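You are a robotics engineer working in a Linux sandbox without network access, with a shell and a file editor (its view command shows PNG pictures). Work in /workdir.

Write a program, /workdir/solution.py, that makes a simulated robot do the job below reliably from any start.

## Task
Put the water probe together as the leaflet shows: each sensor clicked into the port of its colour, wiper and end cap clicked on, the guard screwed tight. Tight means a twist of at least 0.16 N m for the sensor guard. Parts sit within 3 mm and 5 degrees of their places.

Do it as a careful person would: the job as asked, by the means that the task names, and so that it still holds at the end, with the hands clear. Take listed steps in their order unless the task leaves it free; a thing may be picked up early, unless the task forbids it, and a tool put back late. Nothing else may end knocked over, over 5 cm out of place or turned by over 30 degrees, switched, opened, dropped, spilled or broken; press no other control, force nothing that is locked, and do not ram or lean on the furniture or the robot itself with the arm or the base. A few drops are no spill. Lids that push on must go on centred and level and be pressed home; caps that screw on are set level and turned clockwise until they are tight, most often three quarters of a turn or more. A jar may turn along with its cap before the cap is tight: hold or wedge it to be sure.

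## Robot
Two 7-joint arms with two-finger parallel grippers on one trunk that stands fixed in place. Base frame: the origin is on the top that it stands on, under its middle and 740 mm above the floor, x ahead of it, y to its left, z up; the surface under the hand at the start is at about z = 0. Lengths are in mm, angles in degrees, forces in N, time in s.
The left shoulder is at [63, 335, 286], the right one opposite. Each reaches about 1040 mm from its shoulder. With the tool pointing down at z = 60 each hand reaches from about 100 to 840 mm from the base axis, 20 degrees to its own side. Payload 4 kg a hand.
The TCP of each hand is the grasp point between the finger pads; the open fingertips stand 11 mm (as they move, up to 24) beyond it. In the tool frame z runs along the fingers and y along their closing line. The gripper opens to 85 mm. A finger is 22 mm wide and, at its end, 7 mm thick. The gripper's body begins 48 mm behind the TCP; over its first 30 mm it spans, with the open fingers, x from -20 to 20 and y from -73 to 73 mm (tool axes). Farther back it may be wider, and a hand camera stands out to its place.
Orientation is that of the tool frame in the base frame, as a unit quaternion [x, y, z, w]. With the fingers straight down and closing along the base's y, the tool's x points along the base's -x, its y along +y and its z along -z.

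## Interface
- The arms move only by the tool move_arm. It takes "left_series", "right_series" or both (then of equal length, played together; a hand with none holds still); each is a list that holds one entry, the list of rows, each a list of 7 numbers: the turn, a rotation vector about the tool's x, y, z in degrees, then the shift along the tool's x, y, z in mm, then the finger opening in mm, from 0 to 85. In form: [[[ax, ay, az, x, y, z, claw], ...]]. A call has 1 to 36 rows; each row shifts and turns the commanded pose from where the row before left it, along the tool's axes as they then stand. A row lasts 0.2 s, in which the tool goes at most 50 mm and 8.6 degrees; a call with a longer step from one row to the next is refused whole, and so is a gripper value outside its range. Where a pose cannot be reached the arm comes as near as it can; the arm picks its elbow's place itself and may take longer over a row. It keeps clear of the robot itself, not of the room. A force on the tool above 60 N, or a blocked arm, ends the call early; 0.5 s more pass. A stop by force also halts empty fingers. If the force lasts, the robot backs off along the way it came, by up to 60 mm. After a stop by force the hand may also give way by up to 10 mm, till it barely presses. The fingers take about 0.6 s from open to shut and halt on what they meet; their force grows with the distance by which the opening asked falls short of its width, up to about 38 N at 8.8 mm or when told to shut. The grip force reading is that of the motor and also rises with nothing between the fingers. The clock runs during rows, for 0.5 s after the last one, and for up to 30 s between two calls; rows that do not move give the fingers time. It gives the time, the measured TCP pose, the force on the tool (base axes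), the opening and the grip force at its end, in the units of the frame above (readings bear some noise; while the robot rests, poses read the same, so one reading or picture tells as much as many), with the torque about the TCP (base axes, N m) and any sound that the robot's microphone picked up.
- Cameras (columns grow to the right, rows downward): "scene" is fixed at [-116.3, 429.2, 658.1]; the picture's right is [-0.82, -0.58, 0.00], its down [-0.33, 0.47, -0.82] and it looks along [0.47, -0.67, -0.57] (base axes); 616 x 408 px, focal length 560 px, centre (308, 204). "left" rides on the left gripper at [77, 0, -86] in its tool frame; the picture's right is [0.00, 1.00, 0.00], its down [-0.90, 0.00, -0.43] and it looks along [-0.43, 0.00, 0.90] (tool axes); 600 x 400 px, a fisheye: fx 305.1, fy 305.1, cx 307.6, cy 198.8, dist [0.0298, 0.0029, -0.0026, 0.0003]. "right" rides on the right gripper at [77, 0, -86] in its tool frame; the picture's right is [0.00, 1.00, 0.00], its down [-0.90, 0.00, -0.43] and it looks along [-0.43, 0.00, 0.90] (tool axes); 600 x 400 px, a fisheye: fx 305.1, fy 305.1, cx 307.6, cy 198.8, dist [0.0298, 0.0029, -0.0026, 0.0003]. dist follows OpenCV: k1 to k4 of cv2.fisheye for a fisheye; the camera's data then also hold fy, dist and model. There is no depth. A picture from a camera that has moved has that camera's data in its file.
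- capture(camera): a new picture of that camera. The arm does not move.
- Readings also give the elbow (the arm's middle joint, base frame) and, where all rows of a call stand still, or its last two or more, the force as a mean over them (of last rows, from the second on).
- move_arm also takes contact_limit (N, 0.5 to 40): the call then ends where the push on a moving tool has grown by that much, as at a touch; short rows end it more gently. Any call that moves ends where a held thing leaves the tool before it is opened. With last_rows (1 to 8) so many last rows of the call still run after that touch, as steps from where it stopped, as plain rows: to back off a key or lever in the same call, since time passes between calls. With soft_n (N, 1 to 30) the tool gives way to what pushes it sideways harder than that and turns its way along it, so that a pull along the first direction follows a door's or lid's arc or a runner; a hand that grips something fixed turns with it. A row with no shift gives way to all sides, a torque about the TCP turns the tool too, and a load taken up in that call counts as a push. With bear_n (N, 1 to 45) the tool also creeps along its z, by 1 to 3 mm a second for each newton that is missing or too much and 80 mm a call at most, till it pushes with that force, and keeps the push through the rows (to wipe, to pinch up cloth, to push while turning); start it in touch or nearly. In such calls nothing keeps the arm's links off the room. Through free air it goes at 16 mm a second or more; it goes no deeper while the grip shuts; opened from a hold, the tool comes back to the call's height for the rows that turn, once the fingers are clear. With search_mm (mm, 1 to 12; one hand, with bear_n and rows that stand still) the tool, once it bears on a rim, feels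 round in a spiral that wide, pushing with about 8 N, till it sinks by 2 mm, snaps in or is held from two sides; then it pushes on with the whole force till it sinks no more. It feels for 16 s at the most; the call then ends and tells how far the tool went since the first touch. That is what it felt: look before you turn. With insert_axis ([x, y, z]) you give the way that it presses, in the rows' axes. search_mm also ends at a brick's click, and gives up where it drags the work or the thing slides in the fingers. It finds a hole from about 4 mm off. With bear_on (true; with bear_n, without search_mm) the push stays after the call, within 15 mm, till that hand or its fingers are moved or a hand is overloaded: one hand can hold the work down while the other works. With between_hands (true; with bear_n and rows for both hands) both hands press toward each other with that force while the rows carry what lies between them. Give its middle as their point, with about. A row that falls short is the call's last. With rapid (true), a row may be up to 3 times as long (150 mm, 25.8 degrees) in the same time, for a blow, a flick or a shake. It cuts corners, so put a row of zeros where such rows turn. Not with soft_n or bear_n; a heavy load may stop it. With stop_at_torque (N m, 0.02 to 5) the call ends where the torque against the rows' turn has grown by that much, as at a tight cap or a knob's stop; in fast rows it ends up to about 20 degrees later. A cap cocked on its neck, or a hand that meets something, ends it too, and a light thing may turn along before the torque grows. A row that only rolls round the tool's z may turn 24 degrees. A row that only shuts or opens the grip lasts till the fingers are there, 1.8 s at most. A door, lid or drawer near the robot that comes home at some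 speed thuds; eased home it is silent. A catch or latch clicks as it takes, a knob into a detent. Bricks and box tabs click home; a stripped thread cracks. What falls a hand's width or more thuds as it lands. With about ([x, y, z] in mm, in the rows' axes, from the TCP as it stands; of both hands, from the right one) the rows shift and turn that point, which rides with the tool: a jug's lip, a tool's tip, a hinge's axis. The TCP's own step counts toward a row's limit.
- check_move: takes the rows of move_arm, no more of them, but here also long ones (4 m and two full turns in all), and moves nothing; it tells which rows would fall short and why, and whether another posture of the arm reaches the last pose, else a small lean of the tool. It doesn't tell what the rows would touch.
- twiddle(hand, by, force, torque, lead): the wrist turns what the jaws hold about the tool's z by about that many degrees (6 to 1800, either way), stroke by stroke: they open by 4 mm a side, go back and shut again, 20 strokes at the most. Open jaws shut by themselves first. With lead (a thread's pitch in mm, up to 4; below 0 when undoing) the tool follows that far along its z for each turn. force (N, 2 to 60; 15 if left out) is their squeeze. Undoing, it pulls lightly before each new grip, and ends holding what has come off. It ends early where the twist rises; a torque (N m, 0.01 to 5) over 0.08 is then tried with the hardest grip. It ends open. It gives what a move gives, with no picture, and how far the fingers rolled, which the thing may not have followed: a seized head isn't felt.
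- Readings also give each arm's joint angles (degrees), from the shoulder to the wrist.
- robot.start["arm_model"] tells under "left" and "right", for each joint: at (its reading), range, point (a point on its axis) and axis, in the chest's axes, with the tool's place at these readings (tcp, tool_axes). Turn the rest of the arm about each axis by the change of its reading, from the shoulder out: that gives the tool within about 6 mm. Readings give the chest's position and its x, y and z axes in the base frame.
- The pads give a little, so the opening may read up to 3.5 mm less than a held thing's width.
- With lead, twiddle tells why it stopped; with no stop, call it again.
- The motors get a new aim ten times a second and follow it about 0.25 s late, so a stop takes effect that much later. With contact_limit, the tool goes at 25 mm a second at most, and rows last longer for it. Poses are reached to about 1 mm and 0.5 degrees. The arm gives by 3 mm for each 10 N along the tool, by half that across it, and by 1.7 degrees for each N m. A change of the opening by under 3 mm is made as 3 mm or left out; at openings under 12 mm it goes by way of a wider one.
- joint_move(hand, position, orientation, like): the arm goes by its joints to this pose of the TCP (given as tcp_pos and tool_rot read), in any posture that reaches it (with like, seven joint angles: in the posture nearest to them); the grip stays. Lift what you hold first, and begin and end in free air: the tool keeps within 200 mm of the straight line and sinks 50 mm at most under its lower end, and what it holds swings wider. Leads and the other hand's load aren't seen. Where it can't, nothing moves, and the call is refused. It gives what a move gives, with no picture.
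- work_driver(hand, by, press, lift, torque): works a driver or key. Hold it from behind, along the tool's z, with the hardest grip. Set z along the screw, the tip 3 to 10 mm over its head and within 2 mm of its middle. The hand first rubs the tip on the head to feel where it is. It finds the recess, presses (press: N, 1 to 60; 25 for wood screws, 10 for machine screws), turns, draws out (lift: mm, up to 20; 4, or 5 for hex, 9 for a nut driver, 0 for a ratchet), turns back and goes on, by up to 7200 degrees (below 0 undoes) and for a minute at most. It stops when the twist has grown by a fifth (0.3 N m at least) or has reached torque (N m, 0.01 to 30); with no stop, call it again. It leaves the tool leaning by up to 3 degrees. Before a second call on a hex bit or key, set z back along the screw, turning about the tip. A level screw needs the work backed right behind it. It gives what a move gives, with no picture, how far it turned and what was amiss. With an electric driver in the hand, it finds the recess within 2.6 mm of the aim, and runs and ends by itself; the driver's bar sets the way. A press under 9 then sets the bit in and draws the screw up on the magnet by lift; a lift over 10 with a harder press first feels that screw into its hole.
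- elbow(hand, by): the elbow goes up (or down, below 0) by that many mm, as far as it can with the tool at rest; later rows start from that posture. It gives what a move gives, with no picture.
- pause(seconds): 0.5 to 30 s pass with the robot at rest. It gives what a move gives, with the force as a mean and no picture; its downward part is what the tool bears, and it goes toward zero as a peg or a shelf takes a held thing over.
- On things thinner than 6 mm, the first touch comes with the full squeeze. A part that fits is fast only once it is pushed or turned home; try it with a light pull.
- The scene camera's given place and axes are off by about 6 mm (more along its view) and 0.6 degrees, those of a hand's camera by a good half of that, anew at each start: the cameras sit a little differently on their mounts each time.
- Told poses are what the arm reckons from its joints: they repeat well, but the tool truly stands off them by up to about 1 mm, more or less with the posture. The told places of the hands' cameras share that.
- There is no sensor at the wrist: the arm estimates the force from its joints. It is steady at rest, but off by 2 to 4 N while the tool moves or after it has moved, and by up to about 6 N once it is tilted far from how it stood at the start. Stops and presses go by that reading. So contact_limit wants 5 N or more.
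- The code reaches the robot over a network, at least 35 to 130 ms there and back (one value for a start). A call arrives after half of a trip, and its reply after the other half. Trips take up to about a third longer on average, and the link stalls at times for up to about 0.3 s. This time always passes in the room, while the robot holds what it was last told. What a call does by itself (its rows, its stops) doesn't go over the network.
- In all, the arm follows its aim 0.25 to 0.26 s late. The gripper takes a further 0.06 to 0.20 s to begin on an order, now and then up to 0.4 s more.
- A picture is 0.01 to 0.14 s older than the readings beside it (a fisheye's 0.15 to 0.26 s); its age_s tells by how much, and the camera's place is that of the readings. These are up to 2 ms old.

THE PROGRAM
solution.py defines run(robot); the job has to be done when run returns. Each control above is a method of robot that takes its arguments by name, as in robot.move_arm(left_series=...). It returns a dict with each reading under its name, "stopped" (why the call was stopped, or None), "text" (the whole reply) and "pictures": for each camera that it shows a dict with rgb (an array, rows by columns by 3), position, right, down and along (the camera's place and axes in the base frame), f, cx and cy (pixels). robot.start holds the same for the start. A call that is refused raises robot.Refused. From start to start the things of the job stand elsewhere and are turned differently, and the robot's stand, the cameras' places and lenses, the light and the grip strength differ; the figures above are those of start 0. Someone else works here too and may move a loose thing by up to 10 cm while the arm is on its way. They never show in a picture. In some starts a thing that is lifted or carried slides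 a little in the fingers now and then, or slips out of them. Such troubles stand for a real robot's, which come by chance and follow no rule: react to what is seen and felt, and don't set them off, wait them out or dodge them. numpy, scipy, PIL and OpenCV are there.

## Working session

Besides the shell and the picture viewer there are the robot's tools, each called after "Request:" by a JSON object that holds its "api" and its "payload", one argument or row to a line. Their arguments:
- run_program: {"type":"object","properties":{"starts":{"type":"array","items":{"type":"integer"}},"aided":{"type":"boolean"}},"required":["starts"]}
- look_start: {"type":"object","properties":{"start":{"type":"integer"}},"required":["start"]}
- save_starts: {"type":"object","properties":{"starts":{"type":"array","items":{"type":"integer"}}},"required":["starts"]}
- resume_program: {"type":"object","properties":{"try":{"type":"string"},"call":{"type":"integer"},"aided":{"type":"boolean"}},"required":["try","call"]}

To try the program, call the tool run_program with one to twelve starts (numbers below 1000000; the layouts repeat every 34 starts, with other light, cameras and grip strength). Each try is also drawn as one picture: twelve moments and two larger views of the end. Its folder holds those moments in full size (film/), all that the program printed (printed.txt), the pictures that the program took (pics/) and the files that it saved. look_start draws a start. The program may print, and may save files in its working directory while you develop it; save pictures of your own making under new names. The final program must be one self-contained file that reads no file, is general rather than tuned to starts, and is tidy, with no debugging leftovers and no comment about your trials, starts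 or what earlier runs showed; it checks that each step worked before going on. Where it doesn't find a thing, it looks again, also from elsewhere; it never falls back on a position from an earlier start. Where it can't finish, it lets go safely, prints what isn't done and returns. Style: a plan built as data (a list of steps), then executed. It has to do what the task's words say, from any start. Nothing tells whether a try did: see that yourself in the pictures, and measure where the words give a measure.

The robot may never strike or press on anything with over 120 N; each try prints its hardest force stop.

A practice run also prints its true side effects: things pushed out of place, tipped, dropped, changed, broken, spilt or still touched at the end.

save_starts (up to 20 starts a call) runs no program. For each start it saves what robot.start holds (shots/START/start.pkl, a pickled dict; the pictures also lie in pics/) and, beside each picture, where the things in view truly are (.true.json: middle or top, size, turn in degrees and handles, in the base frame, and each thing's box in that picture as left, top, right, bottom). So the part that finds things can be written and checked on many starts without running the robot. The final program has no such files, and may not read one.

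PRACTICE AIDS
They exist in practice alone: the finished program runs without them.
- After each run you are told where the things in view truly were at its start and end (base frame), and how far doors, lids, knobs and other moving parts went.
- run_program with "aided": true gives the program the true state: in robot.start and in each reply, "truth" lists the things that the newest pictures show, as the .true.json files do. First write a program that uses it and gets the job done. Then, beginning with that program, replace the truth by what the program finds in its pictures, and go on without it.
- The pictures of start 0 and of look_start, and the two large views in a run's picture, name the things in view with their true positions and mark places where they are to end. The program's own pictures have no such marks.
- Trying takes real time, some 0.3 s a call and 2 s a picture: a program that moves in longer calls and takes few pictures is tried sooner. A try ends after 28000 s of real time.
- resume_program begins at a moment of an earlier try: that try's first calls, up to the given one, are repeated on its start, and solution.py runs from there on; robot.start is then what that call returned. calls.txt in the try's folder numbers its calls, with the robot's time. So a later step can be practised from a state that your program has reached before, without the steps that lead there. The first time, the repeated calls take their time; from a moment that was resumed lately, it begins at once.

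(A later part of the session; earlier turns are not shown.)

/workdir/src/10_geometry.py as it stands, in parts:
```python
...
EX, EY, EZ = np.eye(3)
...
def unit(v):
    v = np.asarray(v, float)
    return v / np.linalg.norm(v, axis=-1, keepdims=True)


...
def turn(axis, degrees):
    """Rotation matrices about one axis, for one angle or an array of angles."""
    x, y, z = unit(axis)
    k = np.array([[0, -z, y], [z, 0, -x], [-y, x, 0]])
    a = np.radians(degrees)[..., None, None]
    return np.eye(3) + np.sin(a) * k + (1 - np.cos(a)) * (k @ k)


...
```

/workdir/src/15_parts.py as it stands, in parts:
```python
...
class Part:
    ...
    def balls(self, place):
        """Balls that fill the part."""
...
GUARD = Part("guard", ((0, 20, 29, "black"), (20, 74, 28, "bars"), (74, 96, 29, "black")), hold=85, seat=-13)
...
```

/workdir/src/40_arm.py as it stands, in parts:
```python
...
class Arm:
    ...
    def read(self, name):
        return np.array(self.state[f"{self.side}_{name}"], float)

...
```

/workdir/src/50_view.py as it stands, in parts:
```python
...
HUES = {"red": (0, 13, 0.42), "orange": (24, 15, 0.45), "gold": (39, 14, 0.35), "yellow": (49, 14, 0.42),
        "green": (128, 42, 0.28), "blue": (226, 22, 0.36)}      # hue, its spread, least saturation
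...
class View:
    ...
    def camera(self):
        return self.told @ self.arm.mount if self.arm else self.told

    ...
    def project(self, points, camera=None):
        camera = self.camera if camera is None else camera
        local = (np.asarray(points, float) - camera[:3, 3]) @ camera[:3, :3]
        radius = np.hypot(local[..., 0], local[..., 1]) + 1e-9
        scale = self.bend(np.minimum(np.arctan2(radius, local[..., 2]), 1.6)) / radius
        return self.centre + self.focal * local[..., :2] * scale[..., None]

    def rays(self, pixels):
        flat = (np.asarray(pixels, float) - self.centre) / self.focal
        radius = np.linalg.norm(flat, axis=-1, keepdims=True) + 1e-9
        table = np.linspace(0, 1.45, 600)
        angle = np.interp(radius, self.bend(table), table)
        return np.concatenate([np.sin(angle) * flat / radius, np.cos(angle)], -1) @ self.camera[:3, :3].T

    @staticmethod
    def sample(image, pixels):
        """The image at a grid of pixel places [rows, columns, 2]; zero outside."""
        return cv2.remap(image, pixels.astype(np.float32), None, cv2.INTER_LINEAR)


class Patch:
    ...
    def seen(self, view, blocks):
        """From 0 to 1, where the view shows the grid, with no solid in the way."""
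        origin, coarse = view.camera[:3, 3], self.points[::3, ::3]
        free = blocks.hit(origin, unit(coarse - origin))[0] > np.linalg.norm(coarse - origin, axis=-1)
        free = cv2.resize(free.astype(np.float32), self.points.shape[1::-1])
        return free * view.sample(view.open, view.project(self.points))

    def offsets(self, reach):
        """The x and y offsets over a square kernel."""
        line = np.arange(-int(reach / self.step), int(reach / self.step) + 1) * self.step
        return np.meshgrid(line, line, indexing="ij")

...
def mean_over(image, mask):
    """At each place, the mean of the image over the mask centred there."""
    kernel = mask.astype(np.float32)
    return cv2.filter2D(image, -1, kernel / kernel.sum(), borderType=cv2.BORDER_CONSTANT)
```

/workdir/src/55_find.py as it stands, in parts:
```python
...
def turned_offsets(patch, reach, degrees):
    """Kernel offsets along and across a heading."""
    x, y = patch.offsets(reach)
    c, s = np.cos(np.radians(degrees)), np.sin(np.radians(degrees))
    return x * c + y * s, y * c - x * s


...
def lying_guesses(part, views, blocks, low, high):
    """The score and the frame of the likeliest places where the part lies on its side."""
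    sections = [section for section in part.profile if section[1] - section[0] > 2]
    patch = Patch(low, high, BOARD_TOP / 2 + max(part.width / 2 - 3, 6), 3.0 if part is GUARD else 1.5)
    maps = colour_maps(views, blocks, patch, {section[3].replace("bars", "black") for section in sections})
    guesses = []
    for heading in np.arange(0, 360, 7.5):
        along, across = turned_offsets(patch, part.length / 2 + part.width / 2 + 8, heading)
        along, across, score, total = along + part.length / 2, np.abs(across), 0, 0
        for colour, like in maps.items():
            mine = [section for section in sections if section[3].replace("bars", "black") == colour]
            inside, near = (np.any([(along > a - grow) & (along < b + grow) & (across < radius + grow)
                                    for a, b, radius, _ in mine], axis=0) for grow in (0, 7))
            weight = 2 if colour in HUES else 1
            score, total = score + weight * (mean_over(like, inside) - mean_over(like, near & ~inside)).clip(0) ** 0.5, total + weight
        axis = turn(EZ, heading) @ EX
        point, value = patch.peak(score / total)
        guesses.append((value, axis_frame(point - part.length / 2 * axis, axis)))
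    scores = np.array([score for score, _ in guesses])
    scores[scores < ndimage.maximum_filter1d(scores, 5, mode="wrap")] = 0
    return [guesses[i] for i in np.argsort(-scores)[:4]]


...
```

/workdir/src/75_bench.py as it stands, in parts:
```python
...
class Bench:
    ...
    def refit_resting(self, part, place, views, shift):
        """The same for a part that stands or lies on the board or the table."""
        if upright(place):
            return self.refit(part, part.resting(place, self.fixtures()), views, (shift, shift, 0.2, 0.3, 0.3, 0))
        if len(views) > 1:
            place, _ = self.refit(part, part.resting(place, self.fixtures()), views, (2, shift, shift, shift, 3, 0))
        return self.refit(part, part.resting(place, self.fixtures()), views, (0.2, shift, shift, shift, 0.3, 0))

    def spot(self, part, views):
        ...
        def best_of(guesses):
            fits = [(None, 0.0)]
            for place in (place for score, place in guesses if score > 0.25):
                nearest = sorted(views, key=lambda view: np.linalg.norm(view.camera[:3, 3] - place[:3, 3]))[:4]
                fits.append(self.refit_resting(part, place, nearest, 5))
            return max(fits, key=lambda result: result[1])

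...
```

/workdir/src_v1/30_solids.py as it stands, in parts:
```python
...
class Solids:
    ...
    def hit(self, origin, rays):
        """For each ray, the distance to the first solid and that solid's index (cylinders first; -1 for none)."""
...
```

```bash
cd /workdir; cat dev/trace.py dev/lib.py dev/bench0.py dev/e3.py dev/e4.py dev/build.sh; ls runs shots | head -100
```

```text
import time, pickle, os
from PIL import Image
np.set_printoptions(precision=1, suppress=True, linewidth=200)
KNOWN = ('taken','mean','time_s','chest','stopped','text','pictures','truth','tcp_pos','tool_rot','_force','wrist_torque','gripper_width','joint angles','elbow','joints allow','arm_model')
NCALL = [0]
def trace(arm, control, arguments, reply):
    NCALL[0] += 1
    if control in ('capture','check_move'): return
    extra = {k: v for k, v in reply.items() if not any(n in k for n in KNOWN)}
    opts = {k: v for k, v in arguments.items() if k not in ('hand','position','orientation','like','left_series','right_series')}
    dq = '' if 'like' not in arguments else 'dq %.0f' % np.abs(arm.posture - arguments['like']).max()
    log(f"  #{NCALL[0]} {reply['time_s']:.0f}s {arm.side[0]} {control[:5]} {opts or ''} p{arm.read('tcp_pos')} z{np.round(arm.tool[:3,2],2).tolist()} F{arm.read('force')} w{arm.read('gripper_width')} g{arm.read('grip_force')} q{arm.posture.round().astype(int)} {dq} {reply['stopped'] or ''} {extra or ''}")
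def tr(r, *names):
    return [(t['name'][:8], t['centre'], t['yaw'], t['tilt']) for t in r.get('truth', []) if any(n in t['name'] for n in names)]

def log(*a):
    with open('log.txt', 'a') as f: print(*a, file=f)

NVIEW=[0]; LAST={'truth':{}}
def note(*a):
    log('>>',*[round(float(x),2) if isinstance(x,(float,np.floating)) else x for x in a],f'[cpu {time.process_time():.0f}]')
def trace_view(view):
    NVIEW[0]+=1; view.number=NVIEW[0]; arm=view.arm
    p=dict(view.picture); p['rgb']=cv2.imencode('.png',p['rgb'])[1]
    pickle.dump((p,arm.state.get('truth'),{k:v for k,v in arm.state.items() if k not in ('pictures','truth','arm_model','text')},arm.side,arm.mount if arm.calibrated else None),open(f'v{NVIEW[0]:03d}.pkl','wb'))
    for t in arm.state.get('truth') or []: LAST['truth'][t['name']]=t
    log(f'  view {NVIEW[0]} (call {NCALL[0]})')
def true_of(arm,part):
    T=[t for t in arm.state.get('truth') or [] if (part.name if part else 'probe body') in t['name']]
    return f"TRUE {T[0]['centre']} tilt {T[0]['tilt']} yaw {T[0]['yaw']}" if T else ''
NFIT=[0]
def note_fit(kind,part,before,after,support,shape,views):
    c=carry(after,part.length/2*EZ) if part else after[:3,3]; a=after[:3,2]
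    T=LAST['truth'].get([n for n in LAST['truth'] if (part.name if part else 'probe body') in n][0]) if any((part.name if part else 'probe body') in n for n in LAST['truth']) else None
    err=f"err {c-T['centre']-(0,0,0 if part else 37.5)} T{T['tilt']}/{T['yaw']:.0f}" if T else ''
    NFIT[0]+=1
    with open('fits.pkl','ab') as f: pickle.dump((NFIT[0],kind,part.name if part else None,before,after,support,[getattr(v,'number',0) for v in views],(shape.cylinders,shape.colours)),f)
    log(f">> fit{NFIT[0]} {kind} {part.name if part else ''} s={support:.2f} c{c} tilt {np.degrees(np.arccos(np.clip(a[2],-1,1))):.1f} head {np.degrees(np.arctan2(*((a[1],a[0]) if part else (after[1,0],after[0,0])))):.1f} foot moved {after[:3,3]-before[:3,3]} {err} v{[getattr(v,'number',0) for v in views]}")
import sys,pickle,json,glob
for f in ['src/00_head.py','dev/trace.py']+sorted(glob.glob('/workdir/src/[1-9]*.py')):
    f=f if f.startswith('/') else '/workdir/'+f
    exec(compile(open(f).read(),f,'exec'))
class FakeArm:
    def __init__(s): s.mount=np.eye(4); s.calibrated=False
def grid_img(view,o,ex,ey,xr,yr,res,grid=10,gamma=1):
    xs=np.arange(xr[0],xr[1],res);ys=np.arange(yr[0],yr[1],res)
    X=np.array(o)+xs[None,:,None]*np.array(ex)+ys[:,None,None]*np.array(ey)
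    uv=view.project(X).astype(np.float32)
    im=cv2.remap(view.picture['rgb'],uv[...,0],uv[...,1],cv2.INTER_CUBIC)
    im=(255*(im/255.)**gamma).astype(np.uint8)
    if grid:
        for g in range(int(np.ceil(xr[0]/grid))*grid,int(xr[1]),grid):
            c=int(round((g-xr[0])/res)); im[::4,c]=(0,255,255) if g else (255,0,0); cv2.putText(im,str(g),(c+1,10),0,.33,(255,0,255))
        for g in range(int(np.ceil(yr[0]/grid))*grid,int(yr[1]),grid):
            c=int(round((g-yr[0])/res)); im[c,::4]=(0,255,255) if g else (255,0,0); cv2.putText(im,str(g),(1,c-1),0,.33,(255,0,255))
    return im
def save(f,ims,cols=None):
    cols=cols or len(ims); h=max(i.shape[0] for i in ims)
    rows=[np.hstack([np.pad(i,((0,max(j.shape[0] for j in ims[k:k+cols])-i.shape[0]),(0,3),(0,0))) for i in ims[k:k+cols]]) for k in range(0,len(ims),cols)]
    w=max(r.shape[1] for r in rows)
    cv2.imwrite(f,np.vstack([np.pad(r,((0,3),(0,w-r.shape[1]),(0,0))) for r in rows])[...,::-1].astype(np.uint8))
class FakeArm:
    def __init__(s,w=85,mount=None): s.mount=np.eye(4) if mount is None else mount; s.calibrated=mount is not None; s.w=w
    def read(s,n): return s.w
def start_of(i): return pickle.load(open(f'/workdir/shots/{i}/start.pkl','rb'))
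def truth_start(i):
    T={}
    for c in ('left','right','scene'):
        for t in json.load(open(f'/workdir/shots/{i}/pics/000_{c}.true.json'))['things']: T[t['name']]=t
    return T
def overlay(v,shape,blocks=None,crop=True,scale=3,size=150):
    im=np.clip(v.rgb**.7*190,0,255).astype(np.uint8)
    im=cv2.resize(im,None,fx=scale,fy=scale,interpolation=cv2.INTER_CUBIC)
    P,px,n,c=outline(v,shape,blocks or Solids())
    for p in px: cv2.circle(im,tuple(np.rint((p+.5)*scale-.5).astype(int).tolist()),1,(255,0,255),-1)
    if crop and len(px):
        m=(px.min(0)+px.max(0))/2*scale; h=max(np.ptp(px,axis=0).max()*scale/2+25,100)
        M=np.array([[size/h,0,size-m[0]*size/h],[0,size/h,size-m[1]*size/h]])
        im=cv2.warpAffine(im,M,(2*size,2*size),flags=cv2.INTER_AREA)
    return im
def loadv(f,mount=None):
    p,t,s=pickle.load(open(f+'.pkl','rb')); return View(p,FakeArm(s['left_gripper_width'],mount)),t,s
def tool_of(s,side='left'): return frame(Rotation.from_quat(s[side+'_tool_rot']).as_matrix(),s[side+'_tcp_pos'])
def desc(part,pl):
    a=pl[:3,2]; return f"c{carry(pl,part.length/2*EZ)} foot{pl[:3,3]} tilt{np.degrees(np.arccos(a[2])):.1f} head{np.degrees(np.arctan2(a[1],a[0])):.1f}"
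def lv(run,n):
    p,t,s,side,mount=pickle.load(open(f'/workdir/runs/{run}/v{n:03d}.pkl','rb'))
    p=dict(p); p['rgb']=cv2.imdecode(p['rgb'],1)
    v=View(p,FakeArm(s[side+'_gripper_width'],mount)); v.truth={x['name']:x for x in (t or [])}; v.state=s; v.side=side; v.tool=tool_of(s,side); v.number=n
    return v
def fits_of(run):
    out=[]
    with open(f'/workdir/runs/{run}/fits.pkl','rb') as f:
        while True:
            try: out.append(pickle.load(f))
            except EOFError: break
    return {r[0]:r for r in out}
def plain(v,scale=1):
    im=np.clip(v.rgb**.7*190,0,255).astype(np.uint8)
    return cv2.resize(im,None,fx=scale,fy=scale,interpolation=cv2.INTER_CUBIC)
exec(open('/workdir/dev/lib.py').read())
import os,re,time
def log(*a): 
    if VERBOSE: print(*a)
VERBOSE=False
def note_fit(kind,part,before,after,support,shape,views):
    FITS.append((kind,part,after,support))
FITS=[]
class FR:
    class Refused(Exception): pass
    def __init__(s,i): s.start=start_of(i)
PORTS=dict(red=(1,-1),blue=(1,1),green=(-1,-1),yellow=(-1,1))
def make_bench(i,parked=True):
    b=Bench(FR(i)); T=truth_start(i); p=np.array(T['probe body']['centre'])*(1,1,0)
    b.site=b.board=frame(pos=p+(15,0,0)); b.probe=frame(pos=p+PROBE_TOP*EZ)
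    b.ports.update({c:np.array([*o,0])*PORT_RADIUS/2**.5 for c,o in PORTS.items()})
    return b,T
def set_posture(arm,q):
    t=arm.kin.forward(q[None])[1][0]
    arm.state[arm.side+'_joint angles']=q; arm.state[arm.side+'_tcp_pos']=t[:3,3]; arm.state[arm.side+'_tool_rot']=Rotation.from_matrix(t[:3,:3]).as_quat()
def tname(part): return 'sensor guard' if part is GUARD else part.name
exec(open('dev/bench0.py').read())
M=pickle.load(open('dev/mounts.pkl','rb'))
for run in sys.argv[1:]:
    r=os.path.basename(run); L=open(run+'/log.txt').read()
    if 'calibration 5' not in L: continue
    i=int(r.split('start')[1]); b,T=make_bench(i%34)
    nv=max(int(x) for x in re.findall(r'view (\d+)',L.split('STEP click')[0]))
    views=[lv(r,n) for n in range(3,nv+1)]
    for v in views:
        T.update(v.truth)
        v.arm.mount=M[(r,v.side)]@nudge([0,0,0,.094,-.094,0]); v.arm.calibrated=True
    t0=time.process_time(); out=[]
    for part in PARTS[::-1]:
        FITS.clear(); b.spot(part,views); pl=b.places.get(part); t=T[tname(part)]
        if pl is None: out.append(f'{part.name} MISSING'); continue
        good=[f[3] for f in FITS if np.allclose(f[2],pl)][0]
        bad=[f[3] for f in FITS if np.linalg.norm(carry(f[2],part.length/2*EZ)-t['centre'])>9]
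        out.append(f"{part.name[:3]} {good:.2f}/{max(bad+[0]):.2f} {carry(pl,part.length/2*EZ)-t['centre']}"+(f" t{angle_between(pl[:3,2],EZ):.0f}/{t['tilt']}" if part in (WIPER,GUARD) else ''))
    print(r[4:],f'{time.process_time()-t0:.0f}s',' | '.join(out),flush=True)
exec(open('dev/bench0.py').read())
M=pickle.load(open('dev/mounts.pkl','rb')); ims=[]
for r,part in (('027_start5',GUARD),('027_start8',GUARD),('027_start12',GREEN)):
    L=open(f'runs/{r}/log.txt').read()
    i=int(r.split('start')[1]); b,T=make_bench(i%34)
    nv=max(int(x) for x in re.findall(r'view (\d+)',L.split('STEP click')[0]))
    views=[lv(r,n) for n in range(3,nv+1)]
    for v in views:
        T.update(v.truth); v.arm.mount=M[(r,v.side)]@nudge([0,0,0,.094,-.094,0]); v.arm.calibrated=True
    FITS.clear(); b.spot(part,views); t=T[tname(part)]; print(r,t)
    for f in FITS: print('  ',desc(part,f[2]),round(f[3],2))
    c=np.array(t['centre']); blocks=trunk()+b.arms[0].column()+b.arms[1].column()+b.assembly()+b.bounds()
    p=Patch(c-150,c+150,30,1.0); col='black' if part is GUARD else 'green'
    ims.append(np.repeat((colour_maps(views,blocks,p,[col])[col]*255)[...,None],3,2))
    for v in sorted(views,key=lambda v:np.linalg.norm(v.camera[:3,3]-c))[:5]: ims.append(np.clip(p.of(v)**.7*190,0,255)*(.5+.5*p.seen(v,blocks))[...,None])
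save('pics/a.png',ims,6)
#!/bin/bash
cd /workdir; cat src/00_head.py dev/trace.py src/[1-9]*.py > solution.py; python -m pyflakes solution.py 2>/dev/null; python -c "import ast;ast.parse(open('solution.py').read())"
runs:
002_start1
004_start0
005_start0
006_start0
007_start0
008_start0
009_start0
010_start0
011_start0
012_start0
013_start0
014_start0
015_start0
016_start0
017_start0
018_start0
019_start0
020_start0
021_start0
022_start0
023_start0
024_start0
025_start0
026_start1
027_start0
027_start10
027_start11
027_start12
027_start2
027_start3
027_start4
027_start5
027_start6
027_start7
027_start8
027_start9

shots:
0
1
10
11
12
13
14
15
16
17
18
19
2
20
21
22
23
24
25
26
27
28
29
3
30
31
32
33
4
5
6
7
8
9
```

```bash
cd /workdir; python dev/e4.py
```

```text
027_start5 {'name': 'sensor guard', 'centre': [212.0, 88.0, 37.0], 'size': [58.0, 58.0, 96.0], 'yaw': 121.0, 'tilt': 90, 'foot_top_z': [8.0, 66.0]}
   c[214.4  50.2  56. ] foot[214.6  50.3   8. ] tilt0.2 head-148.2 0.2
   c[215.4  55.4  37.2] foot[263.3  55.1  34.4] tilt86.7 head179.5 0.15
   c[212.5  60.3  37.1] foot[260.5  60.1  37.2] tilt90.2 head179.8 0.14
   c[222.7  59.6  33.9] foot[258.5  91.5  30.1] tilt85.5 head-138.3 0.17
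   c[222.   61.8  37. ] foot[257.   94.7  37. ] tilt89.9 head-136.9 0.16
   c[217.2  60.9  34.9] foot[177.1  34.6  35.3] tilt90.4 head33.3 0.11
   c[217.8  61.4  37. ] foot[177.9  34.6  36.9] tilt90.0 head34.0 0.12
   c[216.6  55.   36.3] foot[168.6  55.1  38.3] tilt92.4 head-0.1 0.16
   c[215.5  56.1  37. ] foot[167.5  57.   37.1] tilt90.1 head-1.1 0.15
   c[230.6  72.9  38.5] foot[262.7 108.6  39.6] tilt91.3 head-132.1 0.12
   c[229.9  72.9  37.3] foot[262.2 108.3  37.6] tilt90.4 head-132.4 0.13
   c[207.1  52.1  38. ] foot[241.3  85.7  40.7] tilt93.2 head-135.5 0.18
   c[208.4  52.3  37.1] foot[242.4  86.2  37.3] tilt90.3 head-135.2 0.16
027_start8 {'name': 'sensor guard', 'centre': [254.0, 151.0, 37.0], 'size': [58.0, 58.0, 96.0], 'yaw': -120.0, 'tilt': 90, 'foot_top_z': [5.0, 69.0]}
   c[278.3 148.6  37.1] foot[275.7 196.4  40.1] tilt93.5 head-86.8 0.11
   c[274.3 149.4  40.6] foot[272.3 197.2  36.7] tilt85.3 head-87.6 0.12
   c[234.4 163.9  39.3] foot[205.3 127.2  28.7] tilt77.3 head51.6 0.13
   c[235.3 158.   43.3] foot[205.7 120.8  36.5] tilt81.8 head51.5 0.13
   c[237.3 168.7  39.9] foot[274.4 197.8  49. ] tilt100.9 head-142.0 0.12
   c[237.2 170.7  44.3] foot[276.3 197.6  51.6] tilt98.8 head-145.4 0.12
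   c[287.3 149.7  37.9] foot[290.2 102.   41.9] tilt94.9 head93.4 0.12
   c[288.2 149.3  41.7] foot[291.3 101.6  46.7] tilt96.0 head93.7 0.12
   c[224.6 140.1  36.8] foot[200.3  98.8  34.1] tilt86.8 head59.4 0.19
   c[225.2 139.9  37.3] foot[201.4  98.2  36.5] tilt89.1 head60.3 0.15
   c[257.4 183.2  49.4] foot[233.6 143.2  37.9] tilt76.1 head59.3 0.16
   c[263.6 180.   46.3] foot[241.4 138.5  36.6] tilt78.4 head61.9 0.17
027_start12 {'name': 'green sensor', 'centre': [212.0, 25.0, 44.0], 'size': [12.0, 12.0, 68.0], 'yaw': -90.0, 'tilt': 0, 'foot_top_z': [10.0, 78.0]}
   c[212.4  25.3  44. ] foot[212.4  25.3  10. ] tilt0.0 head0.0 0.0
   c[208.   19.3  29.5] foot[224.3  49.2  28.9] tilt89.0 head-118.7 0.18
   c[207.5  19.5  27.9] foot[224.2  49.2  27.9] tilt90.0 head-119.3 0.18
   c[237.2  63.3  13.1] foot[212.5  40.   13.7] tilt90.9 head43.4 0.17
   c[238.3  62.3  13.9] foot[212.5  40.1  14.2] tilt90.5 head40.6 0.17
   c[232.4  67.4  16.7] foot[215.1  39.1  24.1] tilt102.6 head58.6 0.15
   c[232.9  67.2  14.3] foot[214.5  39.4  21.1] tilt101.6 head56.6 0.15
   c[ 311.6 -202.4   22. ] foot[ 338.6 -221.1   13.3] tilt75.2 head145.2 0.08
   c[ 311.3 -204.7   21.5] foot[ 339.5 -220.5   11.2] tilt72.3 head150.8 0.07
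```

View /workdir/pics/a.png

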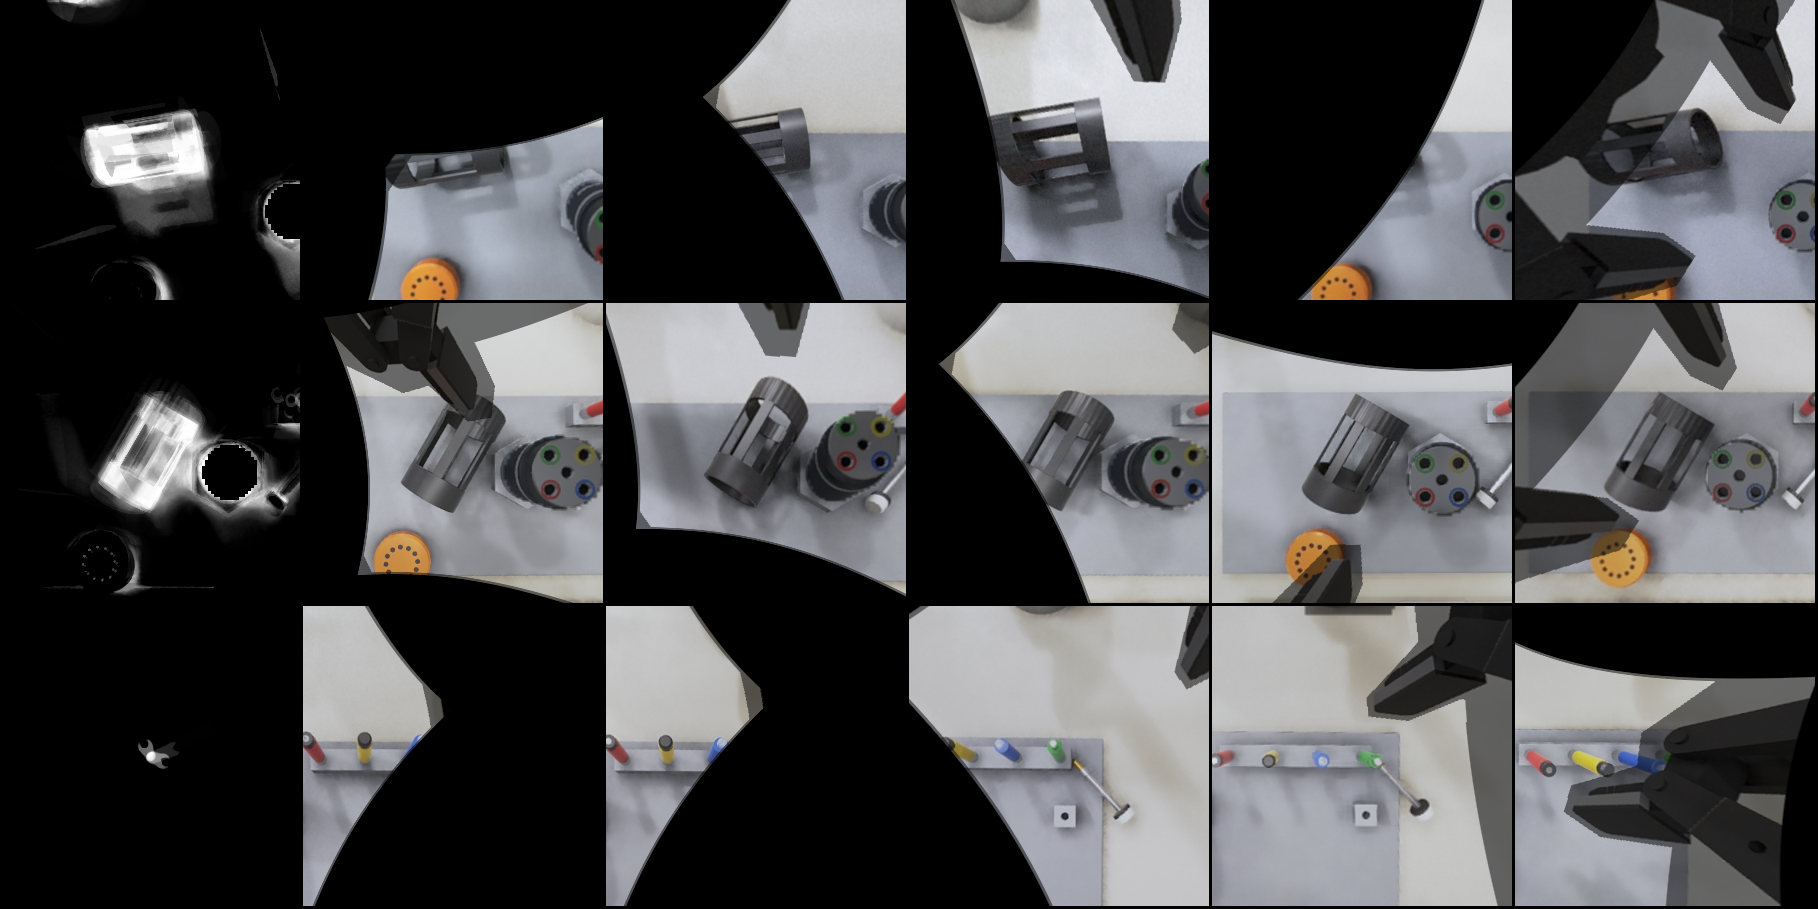

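```bash
cd /workdir; python - <<'E'
import re
p='src/55_find.py'; s=open(p).read()
old=s[s.index("        along, across = turned_offsets(patch, part.length / 2 + part.width / 2 + 8, heading)"):s.index("        axis = turn(EZ, heading) @ EX")]
new='''        along, across = turned_offsets(patch, part.length / 2 + blur + 8, heading)
        along, across, score, total = along + part.length / 2, np.abs(across), 0, 0
        for colour, like in maps.items():
            mine = [section for section in sections if section[3].replace("bars", "black") == colour]
            inside, fringe, near = (np.any([(along > a - grow) & (along < b + grow) & (across < radius + grow)
                                            for a, b, radius, _ in mine], axis=0) for grow in (0, blur, blur + 7))
            weight = 2 if colour in HUES else 1
            score += weight * (mean_over(like, inside) - mean_over(like, near & ~fringe)).clip(0) ** 0.5
            total += weight
'''
s=s.replace(old,new)
s=s.replace('''    guesses = []
    for heading in np.arange(0, 360, 7.5):''','''    guesses, blur = [], 10 * (part is GUARD)
    for heading in np.arange(0, 360, 7.5):''')
open(p,'w').write(s)
p='src/50_view.py'; s=open(p).read()
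s=s.replace('''    @staticmethod
    def sample(''','''    def shows(self, points, blocks):
        """From 0 to 1, whether each of a grid of points is in the picture with no solid in the way."""
        way = points - self.camera[:3, 3]
        free = blocks.hit(self.camera[:3, 3], unit(way))[0] > np.linalg.norm(way, axis=-1)
        return free * self.sample(self.open, self.project(points))

    @staticmethod
    def sample(''')
old=s[s.index("        origin, coarse = view.camera"):s.index("    def offsets(self, reach)")]
s=s.replace(old,'''        shown = view.shows(self.points[::3, ::3], blocks).astype(np.float32)
        return cv2.resize(shown, self.points.shape[1::-1]) * view.sample(view.open, view.project(self.points))

''')
open(p,'w').write(s)
p='src/75_bench.py'; s=open(p).read()
s=s.replace('''                nearest = sorted(views, key=lambda view: np.linalg.norm(view.camera[:3, 3] - place[:3, 3]))[:4]
                fits.append(self.refit_resting(part, place, nearest, 5))''','''                points = part.balls(place)[None, :, :3]
                worth = [view.shows(points, blocks).mean() ** 2 / np.linalg.norm(view.camera[:3, 3] - place[:3, 3])
                         for view in views]
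                fits.append(self.refit_resting(part, place, [views[i] for i in np.argsort(worth)[-4:]], 5))''')
open(p,'w').write(s)
E
(python dev/e3.py runs/026_start1 runs/027_start{0,10,11,12,2,3} > /tmp/a.txt 2>&1 & python dev/e3.py runs/027_start{4,5,6,7,8,9} > /tmp/b.txt 2>&1; wait); cat /tmp/a.txt /tmp/b.txt
```

```text
start1 43s end 0.54/0.00 [ 0.9 -1.  -0.1] | gua 0.60/0.27 [-0.  -2.  -0.9] t88/89 | wip 0.46/0.21 [ 0.6  0.  -0.3] t84/84 | yel 0.46/0.00 [-0.3  0.1 -0.4] | gre 0.51/0.00 [ 0.  -0.1  0. ] | blu 0.48/0.00 [ 0.3 -0.   0. ] | red 0.52/0.00 [-1.   0.  -0.1]
start0 47s end 0.55/0.00 [ 0.1 -0.1 -0.1] | gua 0.60/0.34 [0.1 0.2 0. ] t90/90 | wip 0.44/0.22 [-0.4  2.  -0.2] t84/84 | yel 0.53/0.00 [-0.5  1.8 -0.4] | gre 0.45/0.22 [-0.4  1.1  0.1] | blu 0.50/0.00 [-0.4  2.   0. ] | red 0.54/0.00 [-0.5  0.6 -0. ]
start10 43s end 0.53/0.00 [ 0.2 -1.2 -0.1] | gua 0.53/0.31 [-0.9 -1.1  0.5] t84/83 | wip 0.45/0.17 [-0.  -0.2  0.4] t78/78 | yel 0.51/0.00 [-0.8  0.3 -0.5] | gre 0.52/0.00 [-0.6 -0.7  0.1] | blu 0.54/0.00 [-0.8 -0.7  0.1] | red 0.61/0.00 [-0.6 -0.3 -0.1]
start11 41s end 0.66/0.00 [-0.7 -1.1 -0.1] | gua 0.58/0.28 [-0.7 -1.8  0.3] t90/90 | wip 0.53/0.21 [-0.9 -0.9 -0.3] t84/84 | yel 0.56/0.00 [-0.8  1.3 -0.6] | gre 0.47/0.00 [-0.5  0.1  0.2] | blu 0.53/0.00 [-0.6  0.4  0.1] | red 0.64/0.00 [-0.9  0.3  0. ]
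start12 40s end 0.64/0.00 [ 0.8 -0.3 -0.1] | gua 0.56/0.28 [-0.4 -1.2 -0.5] t91/90 | wip 0.31/0.20 [ 2.6 -1.5  6.2] t100/92 | yel 0.55/0.00 [ 0.5  1.4 -0.4] | gre 0.49/0.00 [1.5 1.3 0. ] | blu 0.55/0.00 [ 1.1  1.7 -0. ] | red 0.59/0.00 [ 0.4  1.  -0. ]
start2 38s end 0.56/0.00 [ 0.9 -2.2 -0.1] | gua 0.50/0.25 [ 0.3 -1.3  0. ] t90/90 | wip 0.46/0.21 [ 0.5 -0.3 -0.2] t84/84 | yel 0.51/0.00 [ 0.4  0.4 -0.6] | gre 0.54/0.00 [ 1.2 -0.6 -0. ] | blu 0.53/0.00 [1.1 0.  0. ] | red 0.55/0.00 [ 0.5  0.  -0.1]
start3 50s end 0.66/0.00 [-1.1 -0.9 -0.1] | gua 0.59/0.28 [-1.1 -1.2  0.1] t90/90 | wip 0.35/0.20 [-1.2 -0.4  0.3] t78/77 | yel 0.57/0.00 [-1.4  0.3 -0.4] | gre 0.44/0.19 [-0.7 -0.4  0.2] | blu 0.56/0.00 [-1.3  0.4 -0. ] | red 0.65/0.00 [-1.1  0.   0. ]
start4 43s end 0.61/0.00 [ 0.1 -0.4  0.1] | gua 0.64/0.29 [-0.1  0.1  0.3] t84/83 | wip 0.40/0.20 [0.6 0.9 0.1] t92/92 | yel 0.56/0.00 [-0.4  1.4 -0.5] | gre 0.47/0.00 [0.5 0.9 0. ] | blu 0.57/0.00 [ 0.   1.6 -0.1] | red 0.51/0.00 [-0.2  1.  -0.1]
start5 48s end 0.57/0.00 [ 0.  -0.1 -0.1] | gua 0.59/0.30 [-0.7  0.1  0.1] t90/90 | wip 0.49/0.21 [ 1.   1.2 -0.3] t84/84 | yel 0.54/0.00 [-0.7  2.3 -0.6] | gre 0.42/0.18 [ 0.5  1.9 -0. ] | blu 0.55/0.00 [ 0.2  2.  -0.1] | red 0.59/0.00 [-0.4  1.3 -0. ]
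start7 45s end 0.57/0.00 [-0.5 -1.1 -0.2] | gua 0.51/0.26 [-0.7  0.1  0.1] t90/90 | wip 0.47/0.20 [ 0.4  0.6 -0.3] t85/84 | yel 0.50/0.00 [-0.3  0.8 -0.3] | gre 0.52/0.00 [ 1.  -0.2  0.1] | blu 0.60/0.00 [0.4 0.3 0.2] | red 0.55/0.00 [-0.1  0.1 -0. ]
start8 42s end 0.60/0.00 [ 1.  -0.7  0.1] | gua 0.47/0.25 [-1.1 -0.6 -0.1] t90/90 | wip 0.44/0.20 [ 0.1 -0.2 -0.2] t85/84 | yel 0.46/0.00 [-1.1  0.8 -0.6] | gre 0.46/0.00 [-0.7 -0.6  0.1] | blu 0.52/0.00 [-0.7  1.1 -0.1] | red 0.52/0.00 [-0.5 -0.3 -0. ]
start9 41s end 0.68/0.00 [ 0.9 -1.1  0. ] | gua 0.50/0.22 [ 0.2 -1.4  0.1] t90/90 | wip 0.43/0.20 [ 0.8 -0.6  0.1] t92/92 | yel 0.56/0.00 [ 0.3  0.5 -0.4] | gre 0.54/0.00 [1.  0.2 0.1] | blu 0.63/0.00 [0.7 0.5 0.1] | red 0.45/0.00 [ 0.4  0.1 -0. ]
```

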